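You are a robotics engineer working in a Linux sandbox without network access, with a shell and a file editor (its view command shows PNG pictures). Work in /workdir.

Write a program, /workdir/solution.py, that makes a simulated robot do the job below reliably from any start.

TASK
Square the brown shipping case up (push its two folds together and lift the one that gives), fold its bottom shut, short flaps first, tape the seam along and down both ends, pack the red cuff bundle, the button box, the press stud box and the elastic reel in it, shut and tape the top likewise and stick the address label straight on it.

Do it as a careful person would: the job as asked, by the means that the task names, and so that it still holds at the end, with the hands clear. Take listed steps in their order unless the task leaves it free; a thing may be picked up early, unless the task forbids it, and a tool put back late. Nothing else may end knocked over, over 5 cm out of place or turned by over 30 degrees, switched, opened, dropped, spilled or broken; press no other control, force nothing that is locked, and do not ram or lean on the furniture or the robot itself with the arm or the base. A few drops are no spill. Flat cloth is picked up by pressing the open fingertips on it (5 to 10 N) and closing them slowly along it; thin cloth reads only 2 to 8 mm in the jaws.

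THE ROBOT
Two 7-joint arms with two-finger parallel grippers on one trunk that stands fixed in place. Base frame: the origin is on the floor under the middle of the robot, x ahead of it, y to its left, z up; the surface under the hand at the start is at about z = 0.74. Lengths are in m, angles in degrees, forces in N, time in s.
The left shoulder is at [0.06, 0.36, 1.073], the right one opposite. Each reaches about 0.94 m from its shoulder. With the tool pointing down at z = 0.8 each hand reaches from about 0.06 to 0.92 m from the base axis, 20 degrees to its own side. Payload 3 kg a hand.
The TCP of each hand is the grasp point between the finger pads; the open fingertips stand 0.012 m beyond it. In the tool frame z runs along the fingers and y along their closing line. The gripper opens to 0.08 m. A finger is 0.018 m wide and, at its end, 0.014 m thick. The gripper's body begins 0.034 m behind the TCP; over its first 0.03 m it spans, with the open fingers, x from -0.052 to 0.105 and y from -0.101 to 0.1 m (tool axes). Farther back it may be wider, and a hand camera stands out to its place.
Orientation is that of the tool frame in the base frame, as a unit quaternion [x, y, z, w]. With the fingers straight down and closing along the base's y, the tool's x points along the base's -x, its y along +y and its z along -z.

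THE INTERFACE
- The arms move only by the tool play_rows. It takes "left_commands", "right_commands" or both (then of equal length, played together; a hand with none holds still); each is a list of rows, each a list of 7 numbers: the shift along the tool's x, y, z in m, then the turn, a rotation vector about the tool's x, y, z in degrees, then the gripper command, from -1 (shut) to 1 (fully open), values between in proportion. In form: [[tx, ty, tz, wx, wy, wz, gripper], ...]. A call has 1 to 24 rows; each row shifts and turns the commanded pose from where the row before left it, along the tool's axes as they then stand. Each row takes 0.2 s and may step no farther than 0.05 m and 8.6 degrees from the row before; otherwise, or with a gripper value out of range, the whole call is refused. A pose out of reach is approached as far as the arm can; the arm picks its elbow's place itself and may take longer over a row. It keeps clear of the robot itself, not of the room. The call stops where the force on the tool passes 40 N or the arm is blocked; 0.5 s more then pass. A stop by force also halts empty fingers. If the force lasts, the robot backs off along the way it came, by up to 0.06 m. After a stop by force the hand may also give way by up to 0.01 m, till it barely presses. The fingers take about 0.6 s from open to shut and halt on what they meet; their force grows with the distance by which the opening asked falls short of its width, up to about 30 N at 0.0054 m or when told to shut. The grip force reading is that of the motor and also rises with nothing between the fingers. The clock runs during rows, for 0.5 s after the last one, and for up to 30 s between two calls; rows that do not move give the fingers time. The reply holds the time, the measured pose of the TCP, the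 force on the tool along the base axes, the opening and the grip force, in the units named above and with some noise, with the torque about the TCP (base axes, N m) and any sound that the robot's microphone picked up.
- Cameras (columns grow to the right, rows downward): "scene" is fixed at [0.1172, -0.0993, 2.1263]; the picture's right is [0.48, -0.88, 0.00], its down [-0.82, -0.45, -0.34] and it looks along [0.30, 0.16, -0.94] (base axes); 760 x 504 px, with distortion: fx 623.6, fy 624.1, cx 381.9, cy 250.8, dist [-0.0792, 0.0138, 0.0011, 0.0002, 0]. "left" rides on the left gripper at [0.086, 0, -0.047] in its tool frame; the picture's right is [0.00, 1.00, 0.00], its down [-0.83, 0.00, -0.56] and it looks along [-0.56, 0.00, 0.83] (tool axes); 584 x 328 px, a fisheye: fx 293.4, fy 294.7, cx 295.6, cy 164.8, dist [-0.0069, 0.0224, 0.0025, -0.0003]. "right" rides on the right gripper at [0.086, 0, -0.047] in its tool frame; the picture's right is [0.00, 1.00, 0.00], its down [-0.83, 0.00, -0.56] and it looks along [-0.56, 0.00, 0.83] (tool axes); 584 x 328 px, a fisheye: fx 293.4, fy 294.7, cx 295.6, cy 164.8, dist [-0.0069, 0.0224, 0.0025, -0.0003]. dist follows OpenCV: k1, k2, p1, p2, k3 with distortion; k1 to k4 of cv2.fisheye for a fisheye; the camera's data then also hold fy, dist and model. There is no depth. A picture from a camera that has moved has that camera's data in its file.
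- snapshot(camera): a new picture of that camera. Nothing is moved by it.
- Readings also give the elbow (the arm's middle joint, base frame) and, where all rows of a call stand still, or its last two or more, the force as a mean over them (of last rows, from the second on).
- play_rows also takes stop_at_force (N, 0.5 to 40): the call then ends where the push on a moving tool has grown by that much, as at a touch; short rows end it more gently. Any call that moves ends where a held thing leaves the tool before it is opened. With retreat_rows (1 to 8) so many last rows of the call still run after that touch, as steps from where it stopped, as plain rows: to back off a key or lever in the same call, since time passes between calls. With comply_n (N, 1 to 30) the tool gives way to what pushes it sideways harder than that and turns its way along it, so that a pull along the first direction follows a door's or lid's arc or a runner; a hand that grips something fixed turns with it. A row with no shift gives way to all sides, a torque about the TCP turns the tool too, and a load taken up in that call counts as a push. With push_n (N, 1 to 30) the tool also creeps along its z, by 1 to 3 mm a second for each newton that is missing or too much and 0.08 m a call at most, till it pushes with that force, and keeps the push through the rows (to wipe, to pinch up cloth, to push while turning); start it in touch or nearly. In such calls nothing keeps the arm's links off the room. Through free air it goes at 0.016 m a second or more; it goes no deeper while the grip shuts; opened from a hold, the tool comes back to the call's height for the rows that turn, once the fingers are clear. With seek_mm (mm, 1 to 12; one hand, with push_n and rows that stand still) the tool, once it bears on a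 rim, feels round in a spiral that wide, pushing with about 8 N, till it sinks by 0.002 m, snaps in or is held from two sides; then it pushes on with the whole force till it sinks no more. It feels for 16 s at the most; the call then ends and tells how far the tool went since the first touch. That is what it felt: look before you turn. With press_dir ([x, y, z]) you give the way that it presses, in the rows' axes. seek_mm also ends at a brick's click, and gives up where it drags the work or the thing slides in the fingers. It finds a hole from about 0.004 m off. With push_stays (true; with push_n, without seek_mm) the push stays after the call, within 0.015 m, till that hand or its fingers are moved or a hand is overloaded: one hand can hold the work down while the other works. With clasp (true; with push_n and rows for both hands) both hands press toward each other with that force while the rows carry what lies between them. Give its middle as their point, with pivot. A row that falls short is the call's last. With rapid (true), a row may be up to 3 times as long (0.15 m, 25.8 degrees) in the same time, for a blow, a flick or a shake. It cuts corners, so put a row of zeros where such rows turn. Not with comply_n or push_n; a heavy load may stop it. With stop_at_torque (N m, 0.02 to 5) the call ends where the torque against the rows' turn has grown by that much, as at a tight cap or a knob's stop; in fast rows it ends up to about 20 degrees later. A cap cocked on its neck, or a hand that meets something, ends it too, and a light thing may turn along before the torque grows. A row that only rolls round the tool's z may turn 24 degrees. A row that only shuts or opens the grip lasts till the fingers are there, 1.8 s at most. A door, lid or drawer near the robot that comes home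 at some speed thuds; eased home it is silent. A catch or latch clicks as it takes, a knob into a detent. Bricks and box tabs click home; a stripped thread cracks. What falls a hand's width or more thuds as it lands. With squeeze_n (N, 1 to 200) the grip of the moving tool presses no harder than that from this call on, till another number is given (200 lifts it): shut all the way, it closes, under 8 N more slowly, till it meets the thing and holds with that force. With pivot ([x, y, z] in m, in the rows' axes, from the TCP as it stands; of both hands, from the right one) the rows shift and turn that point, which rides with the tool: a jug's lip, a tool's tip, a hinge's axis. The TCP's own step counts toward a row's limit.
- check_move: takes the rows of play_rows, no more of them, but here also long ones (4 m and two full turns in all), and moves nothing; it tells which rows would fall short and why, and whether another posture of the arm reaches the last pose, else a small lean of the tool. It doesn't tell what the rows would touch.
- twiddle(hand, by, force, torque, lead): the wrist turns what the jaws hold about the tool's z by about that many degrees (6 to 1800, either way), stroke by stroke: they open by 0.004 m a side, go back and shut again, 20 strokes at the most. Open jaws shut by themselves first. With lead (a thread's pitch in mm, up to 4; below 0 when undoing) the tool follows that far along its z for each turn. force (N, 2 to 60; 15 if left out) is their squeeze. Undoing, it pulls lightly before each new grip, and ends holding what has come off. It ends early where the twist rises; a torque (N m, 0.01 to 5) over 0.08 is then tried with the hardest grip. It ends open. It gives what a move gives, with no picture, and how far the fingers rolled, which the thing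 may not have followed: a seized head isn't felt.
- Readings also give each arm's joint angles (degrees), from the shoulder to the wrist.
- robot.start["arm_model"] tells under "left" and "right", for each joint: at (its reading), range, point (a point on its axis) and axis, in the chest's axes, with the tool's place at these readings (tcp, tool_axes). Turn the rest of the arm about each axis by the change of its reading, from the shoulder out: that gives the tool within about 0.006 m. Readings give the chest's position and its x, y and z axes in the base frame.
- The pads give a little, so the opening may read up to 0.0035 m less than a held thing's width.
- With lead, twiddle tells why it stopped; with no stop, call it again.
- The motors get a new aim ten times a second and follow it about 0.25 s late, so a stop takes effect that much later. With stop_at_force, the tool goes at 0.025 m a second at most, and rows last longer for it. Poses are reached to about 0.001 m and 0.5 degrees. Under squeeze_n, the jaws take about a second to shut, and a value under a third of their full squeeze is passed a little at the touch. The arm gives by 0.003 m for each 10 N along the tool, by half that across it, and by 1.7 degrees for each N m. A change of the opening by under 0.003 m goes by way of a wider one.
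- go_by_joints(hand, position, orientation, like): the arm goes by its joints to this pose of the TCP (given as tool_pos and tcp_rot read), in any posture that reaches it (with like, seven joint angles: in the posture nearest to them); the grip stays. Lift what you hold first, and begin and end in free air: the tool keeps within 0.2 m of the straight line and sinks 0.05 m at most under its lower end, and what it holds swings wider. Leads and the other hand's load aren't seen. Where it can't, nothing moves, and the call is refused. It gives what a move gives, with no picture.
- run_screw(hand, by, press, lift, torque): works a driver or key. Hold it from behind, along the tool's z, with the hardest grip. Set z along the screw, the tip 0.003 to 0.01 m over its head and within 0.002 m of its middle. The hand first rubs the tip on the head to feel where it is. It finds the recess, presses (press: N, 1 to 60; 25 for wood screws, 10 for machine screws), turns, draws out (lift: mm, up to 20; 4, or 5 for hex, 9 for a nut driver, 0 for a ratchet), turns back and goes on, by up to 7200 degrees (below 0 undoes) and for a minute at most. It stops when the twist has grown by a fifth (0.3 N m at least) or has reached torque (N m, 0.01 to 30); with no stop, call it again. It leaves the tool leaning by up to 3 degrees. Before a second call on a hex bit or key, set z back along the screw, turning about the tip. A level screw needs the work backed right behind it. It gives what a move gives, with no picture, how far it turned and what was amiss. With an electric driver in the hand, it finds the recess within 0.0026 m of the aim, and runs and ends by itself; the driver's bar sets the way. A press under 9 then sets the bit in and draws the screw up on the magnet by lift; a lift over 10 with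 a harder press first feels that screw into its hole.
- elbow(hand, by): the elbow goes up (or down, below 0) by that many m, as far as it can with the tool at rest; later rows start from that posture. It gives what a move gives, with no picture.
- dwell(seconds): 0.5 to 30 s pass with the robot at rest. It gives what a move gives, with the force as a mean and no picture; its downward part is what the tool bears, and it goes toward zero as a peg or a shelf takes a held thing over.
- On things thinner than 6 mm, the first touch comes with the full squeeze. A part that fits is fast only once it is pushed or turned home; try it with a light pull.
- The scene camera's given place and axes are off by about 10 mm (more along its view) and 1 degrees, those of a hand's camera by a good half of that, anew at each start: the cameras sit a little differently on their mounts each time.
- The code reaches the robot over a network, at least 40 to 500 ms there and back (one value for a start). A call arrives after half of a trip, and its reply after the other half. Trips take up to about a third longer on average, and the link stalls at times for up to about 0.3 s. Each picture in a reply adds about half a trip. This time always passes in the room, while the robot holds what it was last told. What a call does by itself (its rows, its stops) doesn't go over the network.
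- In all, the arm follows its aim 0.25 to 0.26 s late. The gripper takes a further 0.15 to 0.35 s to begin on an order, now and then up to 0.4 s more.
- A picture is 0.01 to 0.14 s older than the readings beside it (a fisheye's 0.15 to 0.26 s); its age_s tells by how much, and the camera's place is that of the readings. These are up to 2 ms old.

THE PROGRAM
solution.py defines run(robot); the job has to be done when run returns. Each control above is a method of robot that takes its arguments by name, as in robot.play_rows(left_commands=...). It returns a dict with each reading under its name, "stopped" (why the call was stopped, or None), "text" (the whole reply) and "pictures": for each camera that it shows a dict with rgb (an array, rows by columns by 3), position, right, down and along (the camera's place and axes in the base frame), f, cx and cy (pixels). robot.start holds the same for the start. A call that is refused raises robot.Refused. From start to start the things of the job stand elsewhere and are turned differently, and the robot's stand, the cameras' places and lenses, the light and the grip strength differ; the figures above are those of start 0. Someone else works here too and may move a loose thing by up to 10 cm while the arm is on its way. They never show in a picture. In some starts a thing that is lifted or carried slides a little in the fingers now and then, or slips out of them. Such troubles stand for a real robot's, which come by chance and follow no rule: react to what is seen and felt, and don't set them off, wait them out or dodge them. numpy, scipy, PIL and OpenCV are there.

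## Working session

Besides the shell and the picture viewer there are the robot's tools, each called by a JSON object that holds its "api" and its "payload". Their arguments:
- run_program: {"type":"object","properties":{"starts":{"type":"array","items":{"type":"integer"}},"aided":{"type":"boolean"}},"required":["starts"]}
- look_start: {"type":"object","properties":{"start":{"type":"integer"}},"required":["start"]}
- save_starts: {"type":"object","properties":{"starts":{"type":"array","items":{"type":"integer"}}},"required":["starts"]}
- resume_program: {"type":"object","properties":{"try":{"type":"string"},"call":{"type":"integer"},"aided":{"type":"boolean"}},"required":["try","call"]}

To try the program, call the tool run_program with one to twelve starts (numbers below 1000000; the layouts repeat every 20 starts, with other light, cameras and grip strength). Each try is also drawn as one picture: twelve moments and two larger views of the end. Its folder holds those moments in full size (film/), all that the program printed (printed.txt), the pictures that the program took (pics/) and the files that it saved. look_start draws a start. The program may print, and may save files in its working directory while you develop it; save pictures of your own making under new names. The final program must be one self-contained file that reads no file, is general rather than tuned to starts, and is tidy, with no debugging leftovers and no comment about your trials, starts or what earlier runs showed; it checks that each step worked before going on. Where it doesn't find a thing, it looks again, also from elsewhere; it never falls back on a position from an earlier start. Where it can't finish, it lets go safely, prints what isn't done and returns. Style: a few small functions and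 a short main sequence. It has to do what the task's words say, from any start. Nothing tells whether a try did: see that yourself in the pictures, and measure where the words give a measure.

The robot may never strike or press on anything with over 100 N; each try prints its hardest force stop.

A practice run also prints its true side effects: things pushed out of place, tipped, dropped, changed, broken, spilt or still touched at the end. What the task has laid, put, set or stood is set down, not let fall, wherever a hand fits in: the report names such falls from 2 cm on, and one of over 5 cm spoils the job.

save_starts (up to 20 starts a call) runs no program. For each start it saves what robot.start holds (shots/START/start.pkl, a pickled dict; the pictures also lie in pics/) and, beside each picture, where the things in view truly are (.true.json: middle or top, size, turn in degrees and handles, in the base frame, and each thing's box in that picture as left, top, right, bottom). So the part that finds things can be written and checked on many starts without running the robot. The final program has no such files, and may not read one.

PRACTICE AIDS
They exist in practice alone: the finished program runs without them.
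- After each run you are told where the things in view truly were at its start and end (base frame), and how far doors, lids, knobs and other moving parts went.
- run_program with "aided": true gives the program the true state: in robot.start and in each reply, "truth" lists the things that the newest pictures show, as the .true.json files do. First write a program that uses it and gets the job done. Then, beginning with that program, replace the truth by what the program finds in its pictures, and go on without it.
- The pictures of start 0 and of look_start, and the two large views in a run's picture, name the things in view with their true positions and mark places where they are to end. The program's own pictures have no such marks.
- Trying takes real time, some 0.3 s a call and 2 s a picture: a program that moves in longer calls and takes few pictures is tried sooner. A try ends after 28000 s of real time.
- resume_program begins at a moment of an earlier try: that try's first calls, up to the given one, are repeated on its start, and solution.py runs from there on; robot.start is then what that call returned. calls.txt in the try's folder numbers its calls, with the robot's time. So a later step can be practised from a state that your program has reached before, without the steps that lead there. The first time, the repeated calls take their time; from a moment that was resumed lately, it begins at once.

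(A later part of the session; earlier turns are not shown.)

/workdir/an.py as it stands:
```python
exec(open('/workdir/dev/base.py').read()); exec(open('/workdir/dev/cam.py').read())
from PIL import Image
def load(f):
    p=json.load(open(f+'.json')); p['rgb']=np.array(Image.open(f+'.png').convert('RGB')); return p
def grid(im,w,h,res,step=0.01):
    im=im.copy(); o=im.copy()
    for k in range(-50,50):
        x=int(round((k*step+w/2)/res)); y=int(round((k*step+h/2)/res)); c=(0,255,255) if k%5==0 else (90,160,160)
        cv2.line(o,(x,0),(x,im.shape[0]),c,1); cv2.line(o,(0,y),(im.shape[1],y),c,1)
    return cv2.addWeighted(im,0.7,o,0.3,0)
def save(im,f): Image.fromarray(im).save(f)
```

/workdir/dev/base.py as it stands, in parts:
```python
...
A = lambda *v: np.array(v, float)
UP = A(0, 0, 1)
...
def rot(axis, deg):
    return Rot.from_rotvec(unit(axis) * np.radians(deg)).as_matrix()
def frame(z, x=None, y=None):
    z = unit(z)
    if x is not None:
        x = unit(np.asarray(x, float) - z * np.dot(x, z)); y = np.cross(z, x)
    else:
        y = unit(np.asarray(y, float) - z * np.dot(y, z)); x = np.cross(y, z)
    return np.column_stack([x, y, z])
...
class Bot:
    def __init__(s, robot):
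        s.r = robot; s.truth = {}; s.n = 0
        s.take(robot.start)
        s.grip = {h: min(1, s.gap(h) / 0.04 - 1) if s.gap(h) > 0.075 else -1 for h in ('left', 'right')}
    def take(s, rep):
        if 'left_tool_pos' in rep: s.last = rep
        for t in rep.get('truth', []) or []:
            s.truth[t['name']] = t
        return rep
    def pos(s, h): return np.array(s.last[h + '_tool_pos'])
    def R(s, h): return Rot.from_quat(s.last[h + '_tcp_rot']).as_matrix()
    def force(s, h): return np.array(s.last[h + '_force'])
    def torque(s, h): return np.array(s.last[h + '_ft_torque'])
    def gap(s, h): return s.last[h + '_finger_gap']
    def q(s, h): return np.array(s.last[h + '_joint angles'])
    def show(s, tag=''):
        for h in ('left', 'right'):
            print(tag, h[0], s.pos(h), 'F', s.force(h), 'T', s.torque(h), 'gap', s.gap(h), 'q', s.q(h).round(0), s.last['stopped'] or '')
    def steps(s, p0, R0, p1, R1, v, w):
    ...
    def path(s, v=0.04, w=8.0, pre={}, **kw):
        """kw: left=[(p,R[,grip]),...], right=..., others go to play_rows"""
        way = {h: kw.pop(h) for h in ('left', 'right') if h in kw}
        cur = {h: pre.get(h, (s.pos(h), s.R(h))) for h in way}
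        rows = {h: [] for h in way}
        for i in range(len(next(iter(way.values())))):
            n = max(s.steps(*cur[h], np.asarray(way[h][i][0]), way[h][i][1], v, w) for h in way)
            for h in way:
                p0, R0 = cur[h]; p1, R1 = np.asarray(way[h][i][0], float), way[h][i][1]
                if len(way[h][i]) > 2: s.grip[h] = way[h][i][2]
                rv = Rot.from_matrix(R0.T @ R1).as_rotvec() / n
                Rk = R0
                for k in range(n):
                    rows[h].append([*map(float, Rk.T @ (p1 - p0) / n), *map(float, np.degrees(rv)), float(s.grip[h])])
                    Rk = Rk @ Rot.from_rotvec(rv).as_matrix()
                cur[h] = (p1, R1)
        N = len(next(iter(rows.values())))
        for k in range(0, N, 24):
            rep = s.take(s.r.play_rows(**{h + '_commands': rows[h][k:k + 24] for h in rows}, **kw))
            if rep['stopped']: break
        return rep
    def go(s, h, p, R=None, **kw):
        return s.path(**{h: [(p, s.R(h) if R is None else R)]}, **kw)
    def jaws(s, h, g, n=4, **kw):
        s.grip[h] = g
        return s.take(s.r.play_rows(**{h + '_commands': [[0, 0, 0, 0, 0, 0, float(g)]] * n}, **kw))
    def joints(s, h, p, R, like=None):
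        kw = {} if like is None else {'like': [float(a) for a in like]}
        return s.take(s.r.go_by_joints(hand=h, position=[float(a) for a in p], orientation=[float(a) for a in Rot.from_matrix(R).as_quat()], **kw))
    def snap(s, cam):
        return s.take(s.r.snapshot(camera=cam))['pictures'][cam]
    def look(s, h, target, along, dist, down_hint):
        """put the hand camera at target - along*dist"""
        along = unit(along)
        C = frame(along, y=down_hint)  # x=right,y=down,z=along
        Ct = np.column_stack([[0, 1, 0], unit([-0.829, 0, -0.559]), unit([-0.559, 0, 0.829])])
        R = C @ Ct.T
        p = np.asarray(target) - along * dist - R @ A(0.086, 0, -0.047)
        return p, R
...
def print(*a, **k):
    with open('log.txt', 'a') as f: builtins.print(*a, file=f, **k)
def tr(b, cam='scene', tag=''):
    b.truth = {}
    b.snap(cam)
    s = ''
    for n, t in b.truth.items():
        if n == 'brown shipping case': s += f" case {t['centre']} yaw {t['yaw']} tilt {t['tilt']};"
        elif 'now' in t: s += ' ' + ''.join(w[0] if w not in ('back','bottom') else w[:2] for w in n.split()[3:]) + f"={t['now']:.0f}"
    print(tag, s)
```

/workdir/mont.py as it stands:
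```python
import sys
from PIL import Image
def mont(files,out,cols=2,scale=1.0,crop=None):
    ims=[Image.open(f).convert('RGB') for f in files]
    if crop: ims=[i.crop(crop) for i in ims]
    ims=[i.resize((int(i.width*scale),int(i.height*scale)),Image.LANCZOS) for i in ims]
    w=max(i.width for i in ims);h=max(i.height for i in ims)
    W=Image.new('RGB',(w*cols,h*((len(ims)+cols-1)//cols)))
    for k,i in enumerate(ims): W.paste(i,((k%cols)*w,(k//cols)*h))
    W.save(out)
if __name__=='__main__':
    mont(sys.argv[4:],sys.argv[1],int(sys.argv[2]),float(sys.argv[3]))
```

```bash
cd /workdir; python3 - <<'E'
s=open('dev/base.py').read()
s=s.replace("""        s.grip = {h: min""","""        s.cmd = {h: (s.pos(h), s.R(h)) for h in ('left', 'right')}
        s.grip = {h: min""")
s=s.replace("cur = {h: pre.get(h, (s.pos(h), s.R(h))) for h in way}","cur = {h: s.cmd[h] for h in way}")
s=s.replace("""            if rep['stopped']: break
        return rep""","""            if rep['stopped']: break
        for h in way:
            s.cmd[h] = (s.pos(h), s.R(h)) if rep['stopped'] or 'push_n' in kw or 'comply_n' in kw else cur[h]
        extra = [l for l in rep['text'].split('\\n') if ':' not in l[:22] and 'allow a turn' not in l]
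        if extra and 'stop_at_force' not in kw: print('   !!', extra)
        return rep
    def at(s, h): return s.cmd[h][0].copy()
    def by(s, h, d, **kw): return s.go(h, s.at(h) + d, **kw)""")
s=s.replace("s.R(h) if R is None else R","s.cmd[h][1] if R is None else R")
s=s.replace("""        return s.take(s.r.go_by_joints(hand=h, position=[float(a) for a in p], orientation=[float(a) for a in Rot.from_matrix(R).as_quat()], **kw))""",
"""        rep = s.take(s.r.go_by_joints(hand=h, position=[float(a) for a in p], orientation=[float(a) for a in Rot.from_matrix(R).as_quat()], **kw))
        s.cmd[h] = (s.pos(h), s.R(h)) if rep['stopped'] else (np.array(p, float), R)
        return rep""")
s=s.replace("""    def show(s, tag=''):
        for h in ('left', 'right'):
            print(tag, h[0], s.pos(h), 'F', s.force(h), 'T', s.torque(h), 'gap', s.gap(h), 'q', s.q(h).round(0), s.last['stopped'] or '')""",
"""    def show(s, tag='', hs='lr', q=False):
        print(tag, *[f"{h[0]} {s.pos(h)} err {((s.pos(h) - s.at(h)) * 1000).round(1)} F {s.force(h)} gap {s.gap(h)}" + (f" q {s.q(h).round(0)}" if q else '') for h in ('left', 'right') if h[0] in hs], (s.last['stopped'] or '')[:60])""")
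open('dev/base.py','w').write(s)
E
cat > dev/e2.py <<'E'
def run(robot):
    b = Bot(robot)
    C = b.truth['brown shipping case']; c = np.array(C['centre']); c[2] = 0.74
    u = rot(UP, C['yaw']) @ A(1, 0, 0); v = np.cross(UP, u)
    L = c - 0.11 * u; H = c + 0.11 * u; F = c + 0.26 * u
    RL = frame(-UP + 0.2 * u, x=-u); RR = frame(-UP - 0.2 * u, x=u)
    b.grip = {'left': -1, 'right': -1}
    pl = L - 0.02 * u + UP * 0.1; pr = F + 0.025 * u + UP * 0.1
    b.path(left=[(pl, RL)], right=[(pr, RR)])
    b.path(left=[(pl - UP*0.0845, RL)], right=[(pr - UP*0.0845, RR)], v=0.02)
    b.go('left', L - u * 0.008 + UP*0.0155); b.show('in')
    b.by('right', - u * 0.04, stop_at_force=4, v=0.003); b.show('touch')
    for i in range(8):
        b.by('right', -u*0.001); b.jaws('right',-1,3); b.show('push')
        if b.force('right') @ u > 12: break
    tr(b)
    p0 = b.at('right')
    for a in [0.5, 1, 2, 4, 7, 10, 20, 30, 45, 60]:
        r = np.radians(a)
        p = p0 + 0.149 * (u * (np.cos(r) - 1) + UP * np.sin(r))
        b.go('right', p, RR, v=0.005); b.jaws('right',-1,3); b.show(a); tr(b)
    b.by('right', u * 0.08, v=0.01); b.show('rel'); tr(b)
    b.take(robot.dwell(seconds=10)); tr(b)
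E
cat dev/base.py dev/e2.py > solution.py
```

```text
(no output)
```

{"api": "run_program", "payload": {"starts": [15], "aided": true}}

```text
start 15: the program ran to its end; ended at 69 s after 55 calls; force stops 1, the hardest at 41 N; side effects: none; picture: runs/004_start15/film.png
truly, at the start (base frame, m): brown shipping case middle [0.522, 0.045, 0.742], turned -101.0 degrees; red cuff bundle middle [0.52, 0.424, 0.762], turned 75.0 degrees; brown shipping case inside top [0.478, 0.053, 0.818], turned -101.0 degrees; button box middle [0.642, 0.388, 0.762], turned 159.0 degrees; press stud box middle [0.666, 0.469, 0.764], turned 167.0 degrees; elastic reel middle [0.537, 0.509, 0.766], turned 73.0 degrees; address label middle [0.853, -0.194, 0.815], turned -78.0 degrees; brown shipping case back bottom flap middle [0.407, -0.086, 0.751], turned to 0.0 degrees (shut 90.0, open 0.0); brown shipping case right bottom flap middle [0.404, -0.121, 0.744], turned to -0.0 degrees (shut 90.0, open 0.0); brown shipping case back wall middle [0.494, -0.102, 0.751], turned to 178.0 degrees (shut 90.0, open 0.0); brown shipping case right wall middle [0.487, -0.137, 0.744], turned to 2.0 degrees (shut 90.0, open 0.0); brown shipping case front bottom flap middle [0.435, 0.062, 0.742], turned to 0.0 degrees (shut 90.0, open 0.0); brown shipping case left bottom flap middle [0.445, 0.095, 0.748], turned to 0.0 degrees (shut 90.0, open 0.0); brown shipping case left wall middle [0.529, 0.08, 0.748], turned to 2.0 degrees (shut 90.0, open 0.0); brown shipping case back top flap middle [0.581, -0.119, 0.751], turned to 0.0 degrees (shut 90.0, open 0.0); grey trims tray middle [0.587, 0.448, 0.748], turned 73.0 degrees
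truly, at the end (base frame, m): brown shipping case middle [0.526, 0.056, 0.742], turned -101.0 degrees; red cuff bundle middle [0.52, 0.424, 0.762], turned 75.0 degrees; brown shipping case inside top [0.482, 0.065, 0.819], turned -101.0 degrees; button box middle [0.642, 0.388, 0.762], turned 159.0 degrees; press stud box middle [0.666, 0.469, 0.764], turned 167.0 degrees; elastic reel middle [0.537, 0.509, 0.766], turned 73.0 degrees; address label middle [0.853, -0.194, 0.815], turned -78.0 degrees; brown shipping case left wall middle [0.532, 0.091, 0.748], turned to 2.0 degrees (shut 90.0, open 0.0); brown shipping case left top flap middle [0.616, 0.075, 0.748], turned to 0.1 degrees (shut 90.0, open 0.0); brown shipping case left bottom flap middle [0.449, 0.107, 0.748], turned to 0.1 degrees (shut 90.0, open 0.0); brown shipping case front top flap middle [0.613, 0.04, 0.742], turned to -0.0 degrees (shut 90.0, open 0.0); brown shipping case front bottom flap middle [0.439, 0.073, 0.742], turned to -0.0 degrees (shut 90.0, open 0.0); brown shipping case right wall middle [0.491, -0.126, 0.744], turned to 2.0 degrees (shut 90.0, open 0.0); brown shipping case back wall middle [0.498, -0.091, 0.751], turned to 178.0 degrees (shut 90.0, open 0.0); brown shipping case right bottom flap middle [0.408, -0.11, 0.744], turned to 0.0 degrees (shut 90.0, open 0.0); brown shipping case right top flap middle [0.575, -0.141, 0.744], turned to -0.0 degrees (shut 90.0, open 0.0)
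truly, parts that move: brown shipping case back bottom flap turns from 90 (shut) to 0 (open) degrees: 0 at the start, 0 to 0.3 on the way, 0.3 at the end; brown shipping case right bottom flap turns from 90 (shut) to 0 (open) degrees: -0 at the start, -0 to -0 on the way, 0 at the end; brown shipping case back wall turns from 90 (shut) to 0 (open) degrees: 178 at the start, 177.9 to 178 on the way, 178 at the end; brown shipping case right wall turns from 90 (shut) to 0 (open) degrees: 2 at the start, 2 to 2 on the way, 2 at the end; brown shipping case front bottom flap turns from 90 (shut) to 0 (open) degrees: 0 at the start, 0 to 0 on the way, -0 at the end; brown shipping case left bottom flap turns from 90 (shut) to 0 (open) degrees: 0 at the start, 0 to 0.1 on the way, 0.1 at the end; brown shipping case left wall turns from 90 (shut) to 0 (open) degrees: 2 at the start, 2 to 2.1 on the way, 2 at the end; brown shipping case back top flap turns from 90 (shut) to 0 (open) degrees: 0 at the start, 0 to 0.3 on the way, 0.3 at the end
```

```bash
cd /workdir; cut -c1-220 $(ls -d runs/* | tail -1)/log.txt
```

```text
in l [0.5447 0.1607 0.755 ] err [ 0.2 -0.1 -0.5] F [-0.5  0.3  0.3] gap 0.0 r [ 0.4682 -0.2348  0.7566] err [ 0.6 -0.   1.1] F [-1.   0.5 -0.3] gap 0.0001 
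touch l [0.5451 0.1621 0.7549] err [ 0.6  1.3 -0.6] F [0.8 0.2 0.8] gap 0.0 r [ 0.4706 -0.2222  0.7542] err [0. 0. 0.] F [ 0.6  0.5 -0.2] gap 0.0001 stopped in row 7 (right hand): the force on the tool changed
push l [0.5452 0.1625 0.7548] err [ 0.7  1.7 -0.7] F [ 0.8  2.3 -0.1] gap 0.0 r [ 0.4709 -0.2217  0.7542] err [ 0.1 -0.5  0. ] F [-1.  -2.2 -0.1] gap 0.0001 
push l [0.5456 0.1634 0.7547] err [ 1.1  2.6 -0.8] F [-0.1  3.5  0.3] gap 0.0 r [ 0.4714 -0.2208  0.7551] err [ 0.4 -0.6  0.9] F [-0.9 -3.4  0.3] gap 0.0001 
push l [0.5457 0.1638 0.7547] err [ 1.2  3.  -0.8] F [ 1.4  3.9 -0.2] gap 0.0 r [ 0.4718 -0.2203  0.7549] err [ 0.6 -1.   0.7] F [-1.4 -5.   0. ] gap 0.0001 
push l [0.5457 0.1642 0.7548] err [ 1.2  3.4 -0.7] F [ 0.7  4.8 -0.3] gap 0.0 r [ 0.4712 -0.2198  0.7544] err [-0.2 -1.5  0.2] F [-1.3 -4.9 -0.6] gap 0.0001 
push l [0.5458 0.1648 0.7549] err [ 1.3  4.  -0.6] F [ 0.7  6.4 -0.2] gap 0.0 r [ 0.4711 -0.2191  0.7541] err [-0.5 -1.8 -0.1] F [-1.  -7.5 -0.8] gap 0.0001 
push l [0.5461 0.1654 0.7547] err [ 1.6  4.6 -0.8] F [ 1.7  8.4 -0.6] gap 0.0 r [ 0.4714 -0.2184  0.7547] err [-0.3 -2.1  0.5] F [-1.5 -8.2 -0.2] gap 0.0001 
push l [0.5461 0.1659 0.755 ] err [ 1.6  5.1 -0.5] F [ 2.1  9.7 -0.6] gap 0.0 r [ 0.4714 -0.2177  0.7541] err [-0.5 -2.4 -0.1] F [-2.1 -9.2 -0.3] gap 0.0001 
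push l [0.5461 0.1659 0.755 ] err [ 1.6  5.1 -0.5] F [ 1.6  9.5 -0.8] gap 0.0 r [ 0.4714 -0.2177  0.7541] err [-0.7 -3.4 -0.1] F [-1.5 -9.4 -0.2] gap 0.0001 
  case [0.523, 0.048, 0.742] yaw -101.0 tilt 0; lw=2 ltf=0 baw=178 lbof=0 rbof=-0 batf=0 babof=0 ftf=-0 fbof=0
0.5 l [0.5462 0.166  0.7549] err [ 1.7  5.2 -0.6] F [ 2.7 10.   0.4] gap 0.0 r [ 0.4716 -0.2177  0.7562] err [-0.5 -3.4  0.7] F [-2.  -9.8 -0.8] gap 0.0001 
  case [0.523, 0.048, 0.742] yaw -101.0 tilt 0; lw=2 ltf=0 baw=178 lbof=0 rbof=-0 batf=0 babof=0 ftf=-0 fbof=0
1 l [0.5463 0.1664 0.7549] err [ 1.8  5.6 -0.6] F [ 2.6 10.7 -0.3] gap 0.0 r [ 0.4713 -0.2171  0.7572] err [-0.8 -2.8  0.4] F [ -3.3 -10.5  -1.4] gap 0.0001 
  case [0.523, 0.048, 0.743] yaw -101.0 tilt 0; lw=2 ltf=0 baw=178 lbof=0 rbof=-0 batf=0 babof=0 ftf=-0 fbof=0
2 l [0.5462 0.1661 0.7549] err [ 1.7  5.3 -0.6] F [ 3.1 10.2 -0.7] gap 0.0 r [ 0.471  -0.2172  0.759 ] err [-1.1 -2.9 -0.4] F [ -2.6 -10.1   0.1] gap 0.0001 
  case [0.523, 0.048, 0.743] yaw -101.0 tilt 1; lw=2 ltf=0 lbof=0 baw=178 rbof=-0 batf=0 ftf=-0 babof=0 fbof=0
4 l [0.5461 0.166  0.7549] err [ 1.6  5.2 -0.6] F [ 2.4  9.7 -1. ] gap 0.0 r [ 0.4711 -0.2174  0.7645] err [-1.1 -3.4 -0.1] F [ -1.9 -10.3  -0.4] gap 0.0001 
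  case [0.523, 0.048, 0.745] yaw -101.0 tilt 2; lw=2 ltf=0 lbof=0 baw=178 rbof=-0 batf=0 ftf=-0 babof=0 fbof=0
7 l [0.5462 0.1664 0.7548] err [ 1.7  5.6 -0.7] F [ 2.  10.7 -0.6] gap 0.0 r [ 0.4712 -0.2167  0.7723] err [-1.1 -3.4 -0.1] F [ -2.  -10.5  -1.4] gap 0.0001 
  case [0.523, 0.048, 0.747] yaw -101.0 tilt 3; lw=2 ltf=0 lbof=0 baw=178 rbof=-0 ftf=-0 batf=0 fbof=0 babof=0
10 l [0.5465 0.1668 0.7547] err [ 2.   6.  -0.8] F [ 2.3 11.7 -1.3] gap 0.0 r [ 0.472  -0.2157  0.7804] err [-0.6 -3.6  0.3] F [ -2.6 -11.3   0.3] gap 0.0001 
  case [0.523, 0.049, 0.75] yaw -101.0 tilt 4; lw=2 ltf=0 lbof=0 baw=178 rbof=-0 ftf=-0 fbof=0 batf=0 babof=0
20 l [0.5466 0.1687 0.7546] err [ 2.1  7.9 -0.9] F [ 2.5 15.8 -0.9] gap 0.0 r [ 0.4735 -0.211   0.8067] err [-0.3 -5.5  1.5] F [ -3.7 -15.9   2.3] gap 0.0001 
  case [0.524, 0.051, 0.757] yaw -101.0 tilt 8; lw=2 ltf=0 lbof=0 baw=178 rbof=-0 ftf=-0 fbof=0 batf=0 babof=0
30 l [0.5478 0.1722 0.7546] err [ 3.3 11.4 -0.9] F [ 4.9 24.4 -1.4] gap 0.0 r [ 0.4751 -0.2027  0.8308] err [-0.8 -7.9  2.1] F [ -4.5 -24.9   4.8] gap 0.0001 
  case [0.525, 0.056, 0.765] yaw -101.0 tilt 12; lw=2 ltf=0 lbof=0 rbof=-0 baw=178 ftf=-0 fbof=0 batf=0 babof=0
   !! ['stopped in row 7 (right hand): the force on the tool passed its limit at 41 N (the readings are from after the stop); the commanded pose is now the measured one']
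45 l [0.549  0.1771 0.7545] err [ 4.5 16.3 -1. ] F [ 0.2 -0.3  0.1] gap 0.0 r [ 0.4776 -0.1929  0.8513] err [-0.1 -1.2  0.1] F [ 1.2 -0.3  0.7] gap 0.0001 
  case [0.526, 0.056, 0.742] yaw -101.0 tilt 0; lw=2 ltf=0 lbof=0 rw=2 baw=178 ftf=-0 rbof=0 fbof=-0 rtf=-0
60 l [0.549  0.1771 0.7545] err [ 4.5 16.3 -1. ] F [ 0.6  0.2 -0.1] gap 0.0 r [ 0.4867 -0.1429  0.8834] err [ 0.4 -1.7  0.2] F [0.2 0.2 0.3] gap 0.0001 
  case [0.526, 0.056, 0.742] yaw -101.0 tilt 0; lw=2 ltf=0 lbof=0 rw=2 baw=178 ftf=-0 fbof=-0 rbof=0 rtf=-0
rel l [0.549  0.177  0.7545] err [ 4.5 16.2 -1. ] F [ 0.1 -0.3  0.2] gap 0.0 r [ 0.4719 -0.221   0.8832] err [ 0.8 -1.3 -0. ] F [-0.6 -0.4 -0.2] gap 0.0001 
  case [0.526, 0.056, 0.742] yaw -101.0 tilt 0; lw=2 ltf=0 lbof=0 ftf=-0 fbof=-0 rw=2 baw=178 rbof=0 rtf=-0
  case [0.526, 0.056, 0.742] yaw -101.0 tilt 0; lw=2 ltf=0 lbof=0 ftf=-0 fbof=-0 rw=2 baw=178 rbof=0 rtf=-0
```

```bash
cd /workdir; sed -i "s/={t\['now'\]:.0f}/={t['now']:g}/" dev/base.py; cat > dev/e2.py <<'E'
def run(robot):
    b = Bot(robot)
    C = b.truth['brown shipping case']; c = np.array(C['centre']); c[2] = 0.74
    u = rot(UP, C['yaw']) @ A(1, 0, 0); v = np.cross(UP, u)
    L = c - 0.11 * u; H = c + 0.11 * u; F = c + 0.26 * u
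    b.grip = {'left': -1, 'right': -1}
    first = True
    for tl, trr, zl, zr in [(0, 0, 0.0135, 0.0135), (3, 3, 0.0135, 0.0135), (3, -5, 0.0135, 0.0135), (0, 0, 0.0135, 0.0205), (30, 0, 0.016, 0.0205)]:
        RL = frame(-UP + np.tan(np.radians(tl)) * u, x=-u if tl < 20 else u); RR = frame(-UP - np.tan(np.radians(trr)) * u, x=u)
        pl = L - 0.02 * u + UP * 0.1; pr = F + 0.025 * u + UP * 0.1
        if tl > 20: break
        if first: b.path(left=[(pl, RL)], right=[(pr, RR)])
        first = False
        b.path(left=[(pl + UP*(zl - 0.1), RL)], right=[(pr + UP*(zr - 0.1), RR)], v=0.02)
        b.go('left', L - u * 0.0105 + UP*zl); b.show(f'--- {tl} {trr} {zl} {zr}')
        b.by('right', - u * 0.04, stop_at_force=4, v=0.003); b.show('touch')
        for i in range(12):
            b.path(left=[(b.at('left') + u*0.0012, RL)], right=[(b.at('right') - u*0.0012, RR)]); b.jaws('right',-1,3)
            if i % 2: b.show('push')
            if b.force('right') @ u > 28: break
        b.show('pushed'); tr(b)
        p0 = b.at('right')
        for a in [1, 4]:
            r = np.radians(a)
            p = p0 + 0.149 * (u * (np.cos(r) - 1) + UP * np.sin(r))
            b.go('right', p, RR, v=0.005); b.jaws('right',-1,3); b.show(a); tr(b)
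        b.go('right', p0)
        b.path(left=[(b.at('left') - u*0.012, RL)], right=[(b.at('right') + u*0.015, RR)], v=0.005); tr(b)
        C = b.truth['brown shipping case']; c = np.array(C['centre']); c[2] = 0.74
        L = c - 0.11 * u; H = c + 0.11 * u; F = c + 0.26 * u
    b.path(left=[(b.at('left') + UP*0.2 - u*0.1, RL)], right=[(b.at('right') + UP*0.2, RR)])
    for tgt in (F - v*0.05, L - v*0.05):
        p, R = b.look('right', tgt + UP*0.005, v*0.9 - UP*0.45, 0.16, UP)
        b.go('right', p + UP*0.1, R); b.go('right', p, R); b.jaws('right', 1); b.snap('right'); b.by('right', UP*0.1)
E
cat dev/base.py dev/e2.py > solution.py
```

```text
(no output)
```

{"api": "run_program", "payload": {"starts": [15], "aided": true}}

```text
start 15: the program ran to its end; ended at 165 s after 148 calls; force stops 1, the hardest at 40 N; side effects: none; picture: runs/005_start15/film.png
truly, at the start (base frame, m): brown shipping case middle [0.522, 0.045, 0.742], turned -101.0 degrees; red cuff bundle middle [0.52, 0.424, 0.762], turned 75.0 degrees; brown shipping case inside top [0.478, 0.053, 0.818], turned -101.0 degrees; button box middle [0.642, 0.388, 0.762], turned 159.0 degrees; press stud box middle [0.666, 0.469, 0.764], turned 167.0 degrees; elastic reel middle [0.537, 0.509, 0.766], turned 73.0 degrees; address label middle [0.853, -0.194, 0.815], turned -78.0 degrees; brown shipping case back bottom flap middle [0.407, -0.086, 0.751], turned to 0.0 degrees (shut 90.0, open 0.0); brown shipping case right bottom flap middle [0.404, -0.121, 0.744], turned to -0.0 degrees (shut 90.0, open 0.0); brown shipping case back wall middle [0.494, -0.102, 0.751], turned to 178.0 degrees (shut 90.0, open 0.0); brown shipping case right wall middle [0.487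, -0.137, 0.744], turned to 2.0 degrees (shut 90.0, open 0.0); brown shipping case front bottom flap middle [0.435, 0.062, 0.742], turned to 0.0 degrees (shut 90.0, open 0.0); brown shipping case left bottom flap middle [0.445, 0.095, 0.748], turned to 0.0 degrees (shut 90.0, open 0.0); brown shipping case left wall middle [0.529, 0.08, 0.748], turned to 2.0 degrees (shut 90.0, open 0.0); brown shipping case back top flap middle [0.581, -0.119, 0.751], turned to 0.0 degrees (shut 90.0, open 0.0); grey trims tray middle [0.587, 0.448, 0.748], turned 73.0 degrees
truly, at the end (base frame, m): brown shipping case middle [0.526, 0.063, 0.742], turned -101.0 degrees; red cuff bundle middle [0.52, 0.424, 0.762], turned 75.0 degrees; brown shipping case inside top [0.482, 0.072, 0.818], turned -101.0 degrees; button box middle [0.642, 0.388, 0.762], turned 159.0 degrees; press stud box middle [0.666, 0.469, 0.764], turned 167.0 degrees; elastic reel middle [0.537, 0.509, 0.766], turned 73.0 degrees; address label middle [0.853, -0.194, 0.815], turned -78.0 degrees; brown shipping case left bottom flap middle [0.449, 0.114, 0.748], turned to 0.0 degrees (shut 90.0, open 0.0); brown shipping case front bottom flap middle [0.439, 0.08, 0.742], turned to 0.1 degrees (shut 90.0, open 0.0); brown shipping case left wall middle [0.533, 0.098, 0.748], turned to 2.0 degrees (shut 90.0, open 0.0); brown shipping case left top flap middle [0.616, 0.082, 0.748], turned to 0.0 degrees (shut 90.0, open 0.0); grey trims tray middle [0.587, 0.448, 0.748], turned 73.0 degrees; brown shipping case front top flap middle [0.613, 0.047, 0.742], turned to 0.1 degrees (shut 90.0, open 0.0); brown shipping case back bottom flap middle [0.411, -0.067, 0.751], turned to 0.0 degrees (shut 90.0, open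 0.0); brown shipping case back wall middle [0.498, -0.084, 0.751], turned to 178.0 degrees (shut 90.0, open 0.0); brown shipping case right bottom flap middle [0.408, -0.102, 0.744], turned to 0.0 degrees (shut 90.0, open 0.0)
truly, parts that move: brown shipping case back bottom flap turns from 90 (shut) to 0 (open) degrees: 0 at the start, 0 to 0 on the way, 0 at the end; brown shipping case right bottom flap turns from 90 (shut) to 0 (open) degrees: -0 at the start, -0 to -0 on the way, 0 at the end; brown shipping case back wall turns from 90 (shut) to 0 (open) degrees: 178 at the start, 174.3 to 178 on the way, 178 at the end; brown shipping case right wall turns from 90 (shut) to 0 (open) degrees: 2 at the start, 2 to 5.7 on the way, 2 at the end; brown shipping case front bottom flap turns from 90 (shut) to 0 (open) degrees: 0 at the start, 0 to 0.1 on the way, 0.1 at the end; brown shipping case left bottom flap turns from 90 (shut) to 0 (open) degrees: 0 at the start, 0 to 0 on the way, 0 at the end; brown shipping case left wall turns from 90 (shut) to 0 (open) degrees: 2 at the start, 2 to 5.7 on the way, 2 at the end; brown shipping case back top flap turns from 90 (shut) to 0 (open) degrees: 0 at the start, 0 to 0 on the way, 0 at the end
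```

```bash
cd /workdir; cut -c1-220 $(ls -d runs/* | tail -1)/log.txt | sed 's/gap 0.000*1*//g'
```

```text
--- 0 0 0.0135 0.0135 l [0.5454 0.163  0.7541] err [ 0.4 -0.3  0.6] F [-0.4  0.4  0.3] gap 0.0 r [ 0.4681 -0.234   0.7542] err [0.5 0.8 0.7] F [-0.1  0.  -0.1]  
touch l [0.5457 0.1642 0.7546] err [0.7 0.9 1.1] F [ 0.7 -0.4  0.9] gap 0.0 r [ 0.4712 -0.2166  0.7529] err [0. 0. 0.] F [-1.6 -0.5 -0.4]  stopped in row 9 (right hand): the force on the tool changed
push l [0.5462 0.1642 0.7547] err [1.7 3.3 1.2] F [0.5 5.2 0.6] gap 0.0 r [ 0.4716 -0.2158  0.7528] err [-0.1 -1.6 -0.1] F [-1.5 -5.8  0.8]  
push l [0.5462 0.1642 0.7547] err [2.1 5.6 1.2] F [ 2.1 10.7  0.7] gap 0.0 r [ 0.472  -0.2158  0.7529] err [-0.1 -3.9  0. ] F [ -1.6 -11.5   2.4]  
push l [0.546  0.164  0.7546] err [2.4 7.8 1.1] F [ 3.8 17.4  1.7] gap 0.0 r [ 0.471  -0.2156  0.7529] err [-1.6 -6.1  0. ] F [ -3.4 -16.2   1. ]  
push l [0.5465 0.1646 0.7549] err [ 3.3 10.7  1.4] F [ 5.  21.3  1.9] gap 0.0 r [ 0.4714 -0.2152  0.7527] err [-1.6 -8.  -0.2] F [ -3.8 -21.9   3.6]  
push l [0.5468 0.1647 0.7547] err [ 4.1 13.2  1.2] F [ 5.4 28.   2. ] gap 0.0 r [ 0.471  -0.2148  0.7528] err [ -2.5 -10.   -0.1] F [ -6.  -29.2   3.3]  
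pushed l [0.5468 0.1647 0.7547] err [ 4.1 13.2  1.2] F [ 5.4 28.   2. ] gap 0.0 r [ 0.471  -0.2148  0.7528] err [ -2.5 -10.   -0.1] F [ -6.  -29.2   3.3]  
  case [0.523, 0.049, 0.742] yaw -101.0 tilt 0; lw=2 rw=2 ltf=0 baw=178 rtf=-0 rbof=-0 lbof=0 ftf=0 batf=0
1 l [0.5469 0.1648 0.7547] err [ 4.2 13.3  1.2] F [ 5.7 27.6  2.7] gap 0.0 r [ 0.4704 -0.2146  0.7537] err [-3.1 -9.8 -1.8] F [ -5.4 -28.7   1.3]  
  case [0.523, 0.049, 0.742] yaw -101.0 tilt 0; lw=2.3 rw=2.3 ltf=0 baw=177.7 rtf=-0 rbof=-0 lbof=0 ftf=0 batf=0
4 l [0.5468 0.1646 0.7547] err [ 4.1 13.1  1.2] F [ 5.5 27.5  2.2] gap 0.0 r [ 0.4708 -0.2144  0.7627] err [-2.8 -9.9 -0.6] F [ -5.3 -27.2   1. ]  
  case [0.523, 0.049, 0.742] yaw -101.0 tilt 0; lw=5.7 rw=5.7 ltf=0 baw=174.3 lbof=0 rtf=-0 rbof=-0 ftf=0 batf=0
  case [0.522, 0.046, 0.742] yaw -101.0 tilt 0; lw=2 rw=2 ltf=0 baw=178 rbof=-0 lbof=0 ftf=0.1 batf=0 babof=0
--- 3 3 0.0135 0.0135 l [0.5466 0.166  0.755 ] err [1.6 1.7 1.5] F [ 0.1 -0.1 -0.8] gap 0.0 r [ 0.4672 -0.2342  0.754 ] err [-0.4 -0.4  0.5] F [0.2 0.4 0.3]  
touch l [0.5465 0.1665 0.7552] err [1.5 2.2 1.7] F [-0.6  0.7  0.3] gap 0.0 r [ 0.471  -0.2149  0.7538] err [0. 0. 0.] F [ 0.1 -0.6  0.3]  stopped in row 9 (right hand): the force on the tool changed
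push l [0.5464 0.1671 0.7549] err [1.9 5.2 1.4] F [0.8 4.3 0.2] gap 0.0 r [ 0.4718 -0.2143  0.7538] err [ 0.3 -1.8  0. ] F [-0.7 -5.1  0.4]  
push l [0.5473 0.167  0.7552] err [3.2 7.4 1.7] F [ 2.5 12.3  0.9] gap 0.0 r [ 0.4713 -0.2137  0.7537] err [-0.6 -3.5 -0.1] F [ -2.7 -11.8   1.8]  
push l [0.5472 0.1675 0.7554] err [ 3.6 10.3  1.9] F [ 4.  16.6  1.6] gap 0.0 r [ 0.4715 -0.2132  0.7535] err [-0.9 -5.4 -0.3] F [ -3.4 -17.9   2.9]  
push l [0.5472 0.1676 0.756 ] err [ 4.  12.7  2.5] F [ 4.5 22.1  2.2] gap 0.0 r [ 0.4715 -0.2131  0.7533] err [-1.3 -7.6 -0.5] F [ -4.2 -23.3   2.4]  
push l [0.548  0.1677 0.7552] err [ 5.3 15.2  1.7] F [ 5.7 28.9  3.8] gap 0.0 r [ 0.472  -0.2128  0.7538] err [-1.3 -9.7  0. ] F [ -6.9 -30.2   5.6]  
pushed l [0.548  0.1677 0.7552] err [ 5.3 15.2  1.7] F [ 5.7 28.9  3.8] gap 0.0 r [ 0.472  -0.2128  0.7538] err [-1.3 -9.7  0. ] F [ -6.9 -30.2   5.6]  
  case [0.524, 0.051, 0.742] yaw -101.0 tilt 0; lw=2 rw=2 ltf=0 baw=178 rbof=-0 lbof=0 babof=0 ftf=0.1 batf=0
1 l [0.5482 0.168  0.7552] err [ 5.5 15.5  1.7] F [ 5.4 28.6  2.3] gap 0.0 r [ 0.4712 -0.212   0.7539] err [-2.1 -8.9 -2.5] F [ -6.4 -28.8   0.7]  
  case [0.524, 0.052, 0.742] yaw -101.0 tilt 0; lw=2 rw=2 ltf=0 baw=178 rbof=-0 lbof=0 babof=0 ftf=0.1 batf=0
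4 l [0.5482 0.1681 0.7551] err [ 5.5 15.6  1.6] F [ 5.5 28.5  3. ] gap 0.0 r [ 0.4716 -0.2116  0.7618] err [-1.8 -8.8 -2.4] F [ -5.  -29.2   1.7]  
  case [0.524, 0.052, 0.742] yaw -101.0 tilt 0; lw=5.1 rw=5.1 ltf=0 baw=175 rbof=-0 lbof=0 rtf=-0 babof=0 ftf=0.1
  case [0.523, 0.049, 0.742] yaw -101.0 tilt 0; rw=2 lw=2 ltf=0 rbof=0 baw=178 lbof=0 babof=0 ftf=0.1 batf=0
--- 3 -5 0.0135 0.0135 l [0.5474 0.1687 0.7553] err [1.4 1.4 1.8] F [0.6 0.5 0.2] gap 0.0 r [ 0.4694 -0.2288  0.753 ] err [ 0.8  2.  -0.5] F [ 0.9 -0.2  0.7]  
touch l [0.5474 0.1686 0.7554] err [1.4 1.3 1.9] F [-0.3  0.4 -0.2] gap 0.0 r [ 0.4714 -0.2185  0.7532] err [0. 0. 0.] F [-0.2  0.5  0.3]  stopped in row 6 (right hand): the force on the tool changed
push l [0.5475 0.1661 0.7552] err [2.  1.2 1.7] F [-0.5  0.8  0. ] gap 0.0 r [ 0.4719 -0.2163  0.7537] err [ 0.  -0.2  0.5] F [ 0.3 -0.2  0.1]  
push l [0.5472 0.1653 0.7551] err [2.1 2.7 1.6] F [-0.1  2.9 -0.2] gap 0.0 r [ 0.4723 -0.2151  0.7534] err [-0.  -1.3  0.2] F [-0.4 -2.4  0.3]  
push l [0.5471 0.1653 0.7552] err [2.5 5.1 1.7] F [1.7 8.7 0.4] gap 0.0 r [ 0.4722 -0.215   0.7533] err [-0.6 -3.6  0.1] F [-0.6 -9.2  0.7]  
push l [0.5476 0.1653 0.7553] err [3.4 7.4 1.8] F [ 2.3 13.7  0.5] gap 0.0 r [ 0.4721 -0.2147  0.7533] err [-1.1 -5.6  0.1] F [ -3.2 -13.1   2.3]  
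push l [0.5475 0.1653 0.7551] err [3.8 9.8 1.6] F [ 3.9 20.5  3. ] gap 0.0 r [ 0.4719 -0.2146  0.7534] err [-1.8 -7.9  0.2] F [ -2.9 -19.1   4. ]  
push l [0.5469 0.1654 0.756 ] err [ 3.7 12.2  2.5] F [ 4.5 25.5  2.8] gap 0.0 r [ 0.4723 -0.2144  0.7532] err [ -1.8 -10.    0. ] F [ -5.2 -28.1   5.2]  
pushed l [0.5469 0.1654 0.756 ] err [ 3.7 12.2  2.5] F [ 4.5 25.5  2.8] gap 0.0 r [ 0.4723 -0.2144  0.7532] err [ -1.8 -10.    0. ] F [ -5.2 -28.1   5.2]  
  case [0.523, 0.049, 0.742] yaw -101.0 tilt 0; rw=2 lw=2 ltf=0 baw=178 rbof=-0 rtf=-0 lbof=0 ftf=0.1 babof=0
1 l [0.5469 0.1655 0.7554] err [ 3.7 12.3  1.9] F [ 4.6 25.5  2.6] gap 0.0 r [ 0.4725 -0.2143  0.7537] err [ -1.7 -10.   -2.1] F [ -5.5 -25.5   0.7]  
  case [0.523, 0.049, 0.742] yaw -101.0 tilt 0; rw=2 lw=2 ltf=0 baw=178 rbof=-0 rtf=-0 lbof=0 ftf=0.1 babof=0
4 l [0.5468 0.1655 0.7554] err [ 3.6 12.3  1.9] F [ 5.3 25.7  1.8] gap 0.0 r [ 0.4724 -0.2139  0.7613] err [-1.8 -9.9 -2.3] F [ -5.  -25.4   0.2]  
  case [0.523, 0.049, 0.742] yaw -101.0 tilt 0; lw=4.9 rw=4.9 ltf=0 baw=175.1 rbof=-0 rtf=-0 lbof=0 ftf=0.1 babof=0
   !! ['stopped in row 1 (right hand): the force on the tool passed its limit at 40 N (the readings are from after the stop); the commanded pose is now the measured one']
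  case [0.523, 0.049, 0.742] yaw -101.0 tilt 0; lw=2 ltf=0 rbof=0 lbof=0 baw=178 ftf=0.1 batf=0 babof=0 fbof=0.1
--- 0 0 0.0135 0.0205 l [0.5483 0.1808 0.7558] err [ 2.3 13.5  2.3] F [-0.9 -0.2 -0.9] gap 0.0 r [ 0.469  -0.23    0.7606] err [0.4 0.8 0.1] F [0.5 0.1 0.2]  
touch l [0.5485 0.1816 0.7557] err [ 2.5 14.3  2.2] F [ 0.2  1.  -0.5] gap 0.0 r [ 0.4746 -0.1987  0.7607] err [0. 0. 0.] F [ 0.1 -0.6 -0.5]  stopped in row 13 (right hand): the force on the tool change
push l [0.5487 0.1819 0.7557] err [ 3.2 17.   2.2] F [0.9 6.6 0.4] gap 0.0 r [ 0.4748 -0.1982  0.7608] err [-0.3 -1.9  0.1] F [-1.1 -6.5  0.8]  
push l [0.5495 0.1822 0.7559] err [ 4.4 19.6  2.4] F [ 0.7 10.8  1.3] gap 0.0 r [ 0.4748 -0.1978  0.7603] err [-0.7 -3.8 -0.4] F [ -2.6 -10.9   1.2]  
push l [0.5496 0.1817 0.7557] err [ 5.  21.5  2.2] F [ 3.5 17.1  0.9] gap 0.0 r [ 0.4746 -0.1976  0.7605] err [-1.4 -6.  -0.2] F [ -4.  -17.9   1.6]  
push l [0.5496 0.1818 0.7562] err [ 5.4 23.9  2.7] F [ 5.2 23.5  1.7] gap 0.0 r [ 0.475  -0.1973  0.7603] err [-1.4 -8.  -0.4] F [ -3.8 -22.1   3.6]  
push l [0.5501 0.1815 0.7557] err [ 6.4 26.   2.2] F [ 4.2 28.7  2.7] gap 0.0 r [ 0.4749 -0.1973  0.7607] err [ -2.  -10.4   0. ] F [ -5.7 -28.9   4.5]  
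pushed l [0.5501 0.1815 0.7557] err [ 6.4 26.   2.2] F [ 4.2 28.7  2.7] gap 0.0 r [ 0.4749 -0.1973  0.7607] err [ -2.  -10.4   0. ] F [ -5.7 -28.9   4.5]  
  case [0.527, 0.066, 0.742] yaw -101.0 tilt 0; lw=2 rw=2 ltf=0 baw=178 rbof=0 lbof=0 rtf=0 babof=0 ftf=0.1
1 l [0.5502 0.1817 0.7558] err [ 6.5 26.2  2.3] F [ 5.7 28.1  2.4] gap 0.0 r [ 0.4749 -0.1973  0.7615] err [ -2.  -10.4  -1.8] F [ -5.  -27.5   0.4]  
  case [0.527, 0.066, 0.742] yaw -101.0 tilt 0; lw=2.3 rw=2.3 ltf=0 baw=177.7 lbof=0 rbof=0 rtf=0 babof=0 ftf=0.1
4 l [0.5502 0.1818 0.7558] err [ 6.5 26.3  2.3] F [ 4.5 28.3  2.6] gap 0.0 r [ 0.4748 -0.1968  0.7697] err [ -2.2 -10.2  -1.4] F [ -5.6 -27.6   0.8]  
  case [0.527, 0.066, 0.742] yaw -101.0 tilt 0; lw=5.5 rw=5.5 ltf=0 lbof=0 baw=174.5 rbof=0 rtf=0 babof=0 ftf=0.1
  case [0.526, 0.063, 0.742] yaw -101.0 tilt 0; lw=2 rw=2 ltf=0 rbof=0 baw=178 lbof=0 rtf=0 ftf=0.1 babof=0
```

```bash
cd /workdir
python3 - <<'E'
s=open('dev/base.py').read()
s=s.replace("""        extra = [""","""        if rep['stopped'] and 'now the measured' in rep['stopped']:
            s.cmd = {h: (s.pos(h), s.R(h)) for h in s.cmd}
        extra = [""")
s=s.replace("gap {s.gap(h)}\"","\" + (f'gap {s.gap(h)}' if s.gap(h) > 0.0005 else '')")
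s+='''
def square1(b, c, u, amax=60):
    v = np.cross(UP, u)
    L = c - 0.11 * u; H = c + 0.11 * u; F = c + 0.26 * u
    RL = frame(-UP, x=-u); RR = frame(-UP, x=u)
    b.grip = {'left': -1, 'right': -1}
    pl = L - 0.02 * u + UP * 0.1; pr = F + 0.025 * u + UP * 0.1
    b.path(left=[(pl, RL)], right=[(pr, RR)])
    b.path(left=[(pl - UP*0.0865, RL)], right=[(pr - UP*0.0865, RR)], v=0.02)
    b.go('left', L - u * 0.0115 + UP*0.0135)
    b.by('right', - u * 0.04, stop_at_force=4, v=0.003)
    l0, r0 = b.at('left'), b.at('right'); sq = 0.010
    b.path(left=[(l0 + u*sq, RL)], right=[(r0 - u*sq, RR)], v=0.003); b.show('pushed')
    for a, sq in [(5, 0.010), (10, 0.008), (20, 0.005), (30, 0.003), (45, 0.002), (amax, 0.002)]:
        r = np.radians(a)
        p = r0 + 0.149 * (u * (np.cos(r) - 1) + UP * np.sin(r))
        b.path(left=[(l0 + u*sq, RL)], right=[(p - u*sq, RR)], v=0.005); b.show(a); tr(b)
'''
open('dev/base.py','w').write(s)
E
cat > dev/e2.py <<'E'
def run(robot):
    b = Bot(robot)
    C = b.truth['brown shipping case']; c = np.array(C['centre']); c[2] = 0.74
    u = rot(UP, C['yaw']) @ A(1, 0, 0); v = np.cross(UP, u)
    square1(b, c, u, 55)
    b.take(robot.dwell(seconds=4)); b.show('mean')
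    H = c + 0.11*u
    def rp(a, r=0.135):
        t = np.radians(a); d = u*np.cos(t) + UP*np.sin(t); n = u*np.sin(t) - UP*np.cos(t)
        return H + UP*0.0035 + d*r + n*0.015
    b.by('right', u * 0.07, v=0.01); b.show('rel'); tr(b)
    b.take(robot.dwell(seconds=10)); tr(b)
    b.path(left=[(b.at('left') + UP*0.2 - u*0.03, b.cmd['left'][1])], right=[(b.at('right') + UP*0.1, b.cmd['right'][1])]); tr(b)
E
cat dev/base.py dev/e2.py > solution.py
cat > lg <<'E'
#!/bin/bash
cut -c1-${2:-240} $(ls -d /workdir/runs/* | tail -${1:-1} | head -1)/log.txt
E
chmod +x lg
```

```text
(no output)
```

{"api": "run_program", "payload": {"starts": [15], "aided": true}}

```text
start 15: the program ran to its end; ended at 42 s after 24 calls; force stops 0; side effects: none; picture: runs/006_start15/film.png
truly, at the start (base frame, m): brown shipping case middle [0.522, 0.045, 0.742], turned -101.0 degrees; red cuff bundle middle [0.52, 0.424, 0.762], turned 75.0 degrees; brown shipping case inside top [0.478, 0.053, 0.818], turned -101.0 degrees; button box middle [0.642, 0.388, 0.762], turned 159.0 degrees; press stud box middle [0.666, 0.469, 0.764], turned 167.0 degrees; elastic reel middle [0.537, 0.509, 0.766], turned 73.0 degrees; address label middle [0.853, -0.194, 0.815], turned -78.0 degrees; brown shipping case back bottom flap middle [0.407, -0.086, 0.751], turned to 0.0 degrees (shut 90.0, open 0.0); brown shipping case right bottom flap middle [0.404, -0.121, 0.744], turned to -0.0 degrees (shut 90.0, open 0.0); brown shipping case back wall middle [0.494, -0.102, 0.751], turned to 178.0 degrees (shut 90.0, open 0.0); brown shipping case right wall middle [0.487, -0.137, 0.744], turned to 2.0 degrees (shut 90.0, open 0.0); brown shipping case front bottom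 flap middle [0.435, 0.062, 0.742], turned to 0.0 degrees (shut 90.0, open 0.0); brown shipping case left bottom flap middle [0.445, 0.095, 0.748], turned to 0.0 degrees (shut 90.0, open 0.0); brown shipping case left wall middle [0.529, 0.08, 0.748], turned to 2.0 degrees (shut 90.0, open 0.0); brown shipping case back top flap middle [0.581, -0.119, 0.751], turned to 0.0 degrees (shut 90.0, open 0.0); grey trims tray middle [0.587, 0.448, 0.748], turned 73.0 degrees
truly, at the end (base frame, m): brown shipping case middle [0.522, 0.043, 0.742], turned -101.0 degrees; red cuff bundle middle [0.52, 0.424, 0.762], turned 75.0 degrees; brown shipping case inside top [0.478, 0.051, 0.818], turned -101.0 degrees; button box middle [0.642, 0.388, 0.762], turned 159.0 degrees; press stud box middle [0.666, 0.469, 0.764], turned 167.0 degrees; elastic reel middle [0.537, 0.509, 0.766], turned 73.0 degrees; address label middle [0.853, -0.194, 0.815], turned -78.0 degrees; brown shipping case left wall middle [0.53, 0.082, 0.77], turned to 19.2 degrees (shut 90.0, open 0.0); brown shipping case back wall middle [0.496, -0.096, 0.795], turned to 160.8 degrees (shut 90.0, open 0.0); brown shipping case right wall middle [0.488, -0.136, 0.767], turned to 19.2 degrees (shut 90.0, open 0.0); brown shipping case left top flap middle [0.613, 0.066, 0.77], turned to 0.0 degrees (shut 90.0, open 0.0); brown shipping case left bottom flap middle [0.446, 0.098, 0.77], turned to 0.0 degrees (shut 90.0, open 0.0); brown shipping case back top flap middle [0.583, -0.113, 0.795], turned to 0.0 degrees (shut 90.0, open 0.0); brown shipping case back bottom flap middle [0.408, -0.08, 0.795], turned to 0.0 degrees (shut 90.0, open 0.0); brown shipping case right top flap middle [0.571, -0.152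, 0.766], turned to -0.0 degrees (shut 90.0, open 0.0); brown shipping case right bottom flap middle [0.405, -0.12, 0.766], turned to -0.0 degrees (shut 90.0, open 0.0)
truly, parts that move: brown shipping case back bottom flap turns from 90 (shut) to 0 (open) degrees: 0 at the start, 0 to 0 on the way, 0 at the end; brown shipping case right bottom flap turns from 90 (shut) to 0 (open) degrees: -0 at the start, -0 to -0 on the way, -0 at the end; brown shipping case back wall turns from 90 (shut) to 0 (open) degrees: 178 at the start, 123.1 to 178 on the way, 160.8 at the end; brown shipping case right wall turns from 90 (shut) to 0 (open) degrees: 2 at the start, 2 to 57 on the way, 19.2 at the end; brown shipping case front bottom flap turns from 90 (shut) to 0 (open) degrees: 0 at the start, 0 to 0 on the way, 0 at the end; brown shipping case left bottom flap turns from 90 (shut) to 0 (open) degrees: 0 at the start, 0 to 0 on the way, 0 at the end; brown shipping case left wall turns from 90 (shut) to 0 (open) degrees: 2 at the start, 2 to 57 on the way, 19.2 at the end; brown shipping case back top flap turns from 90 (shut) to 0 (open) degrees: 0 at the start, 0 to 0 on the way, 0 at the end
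```

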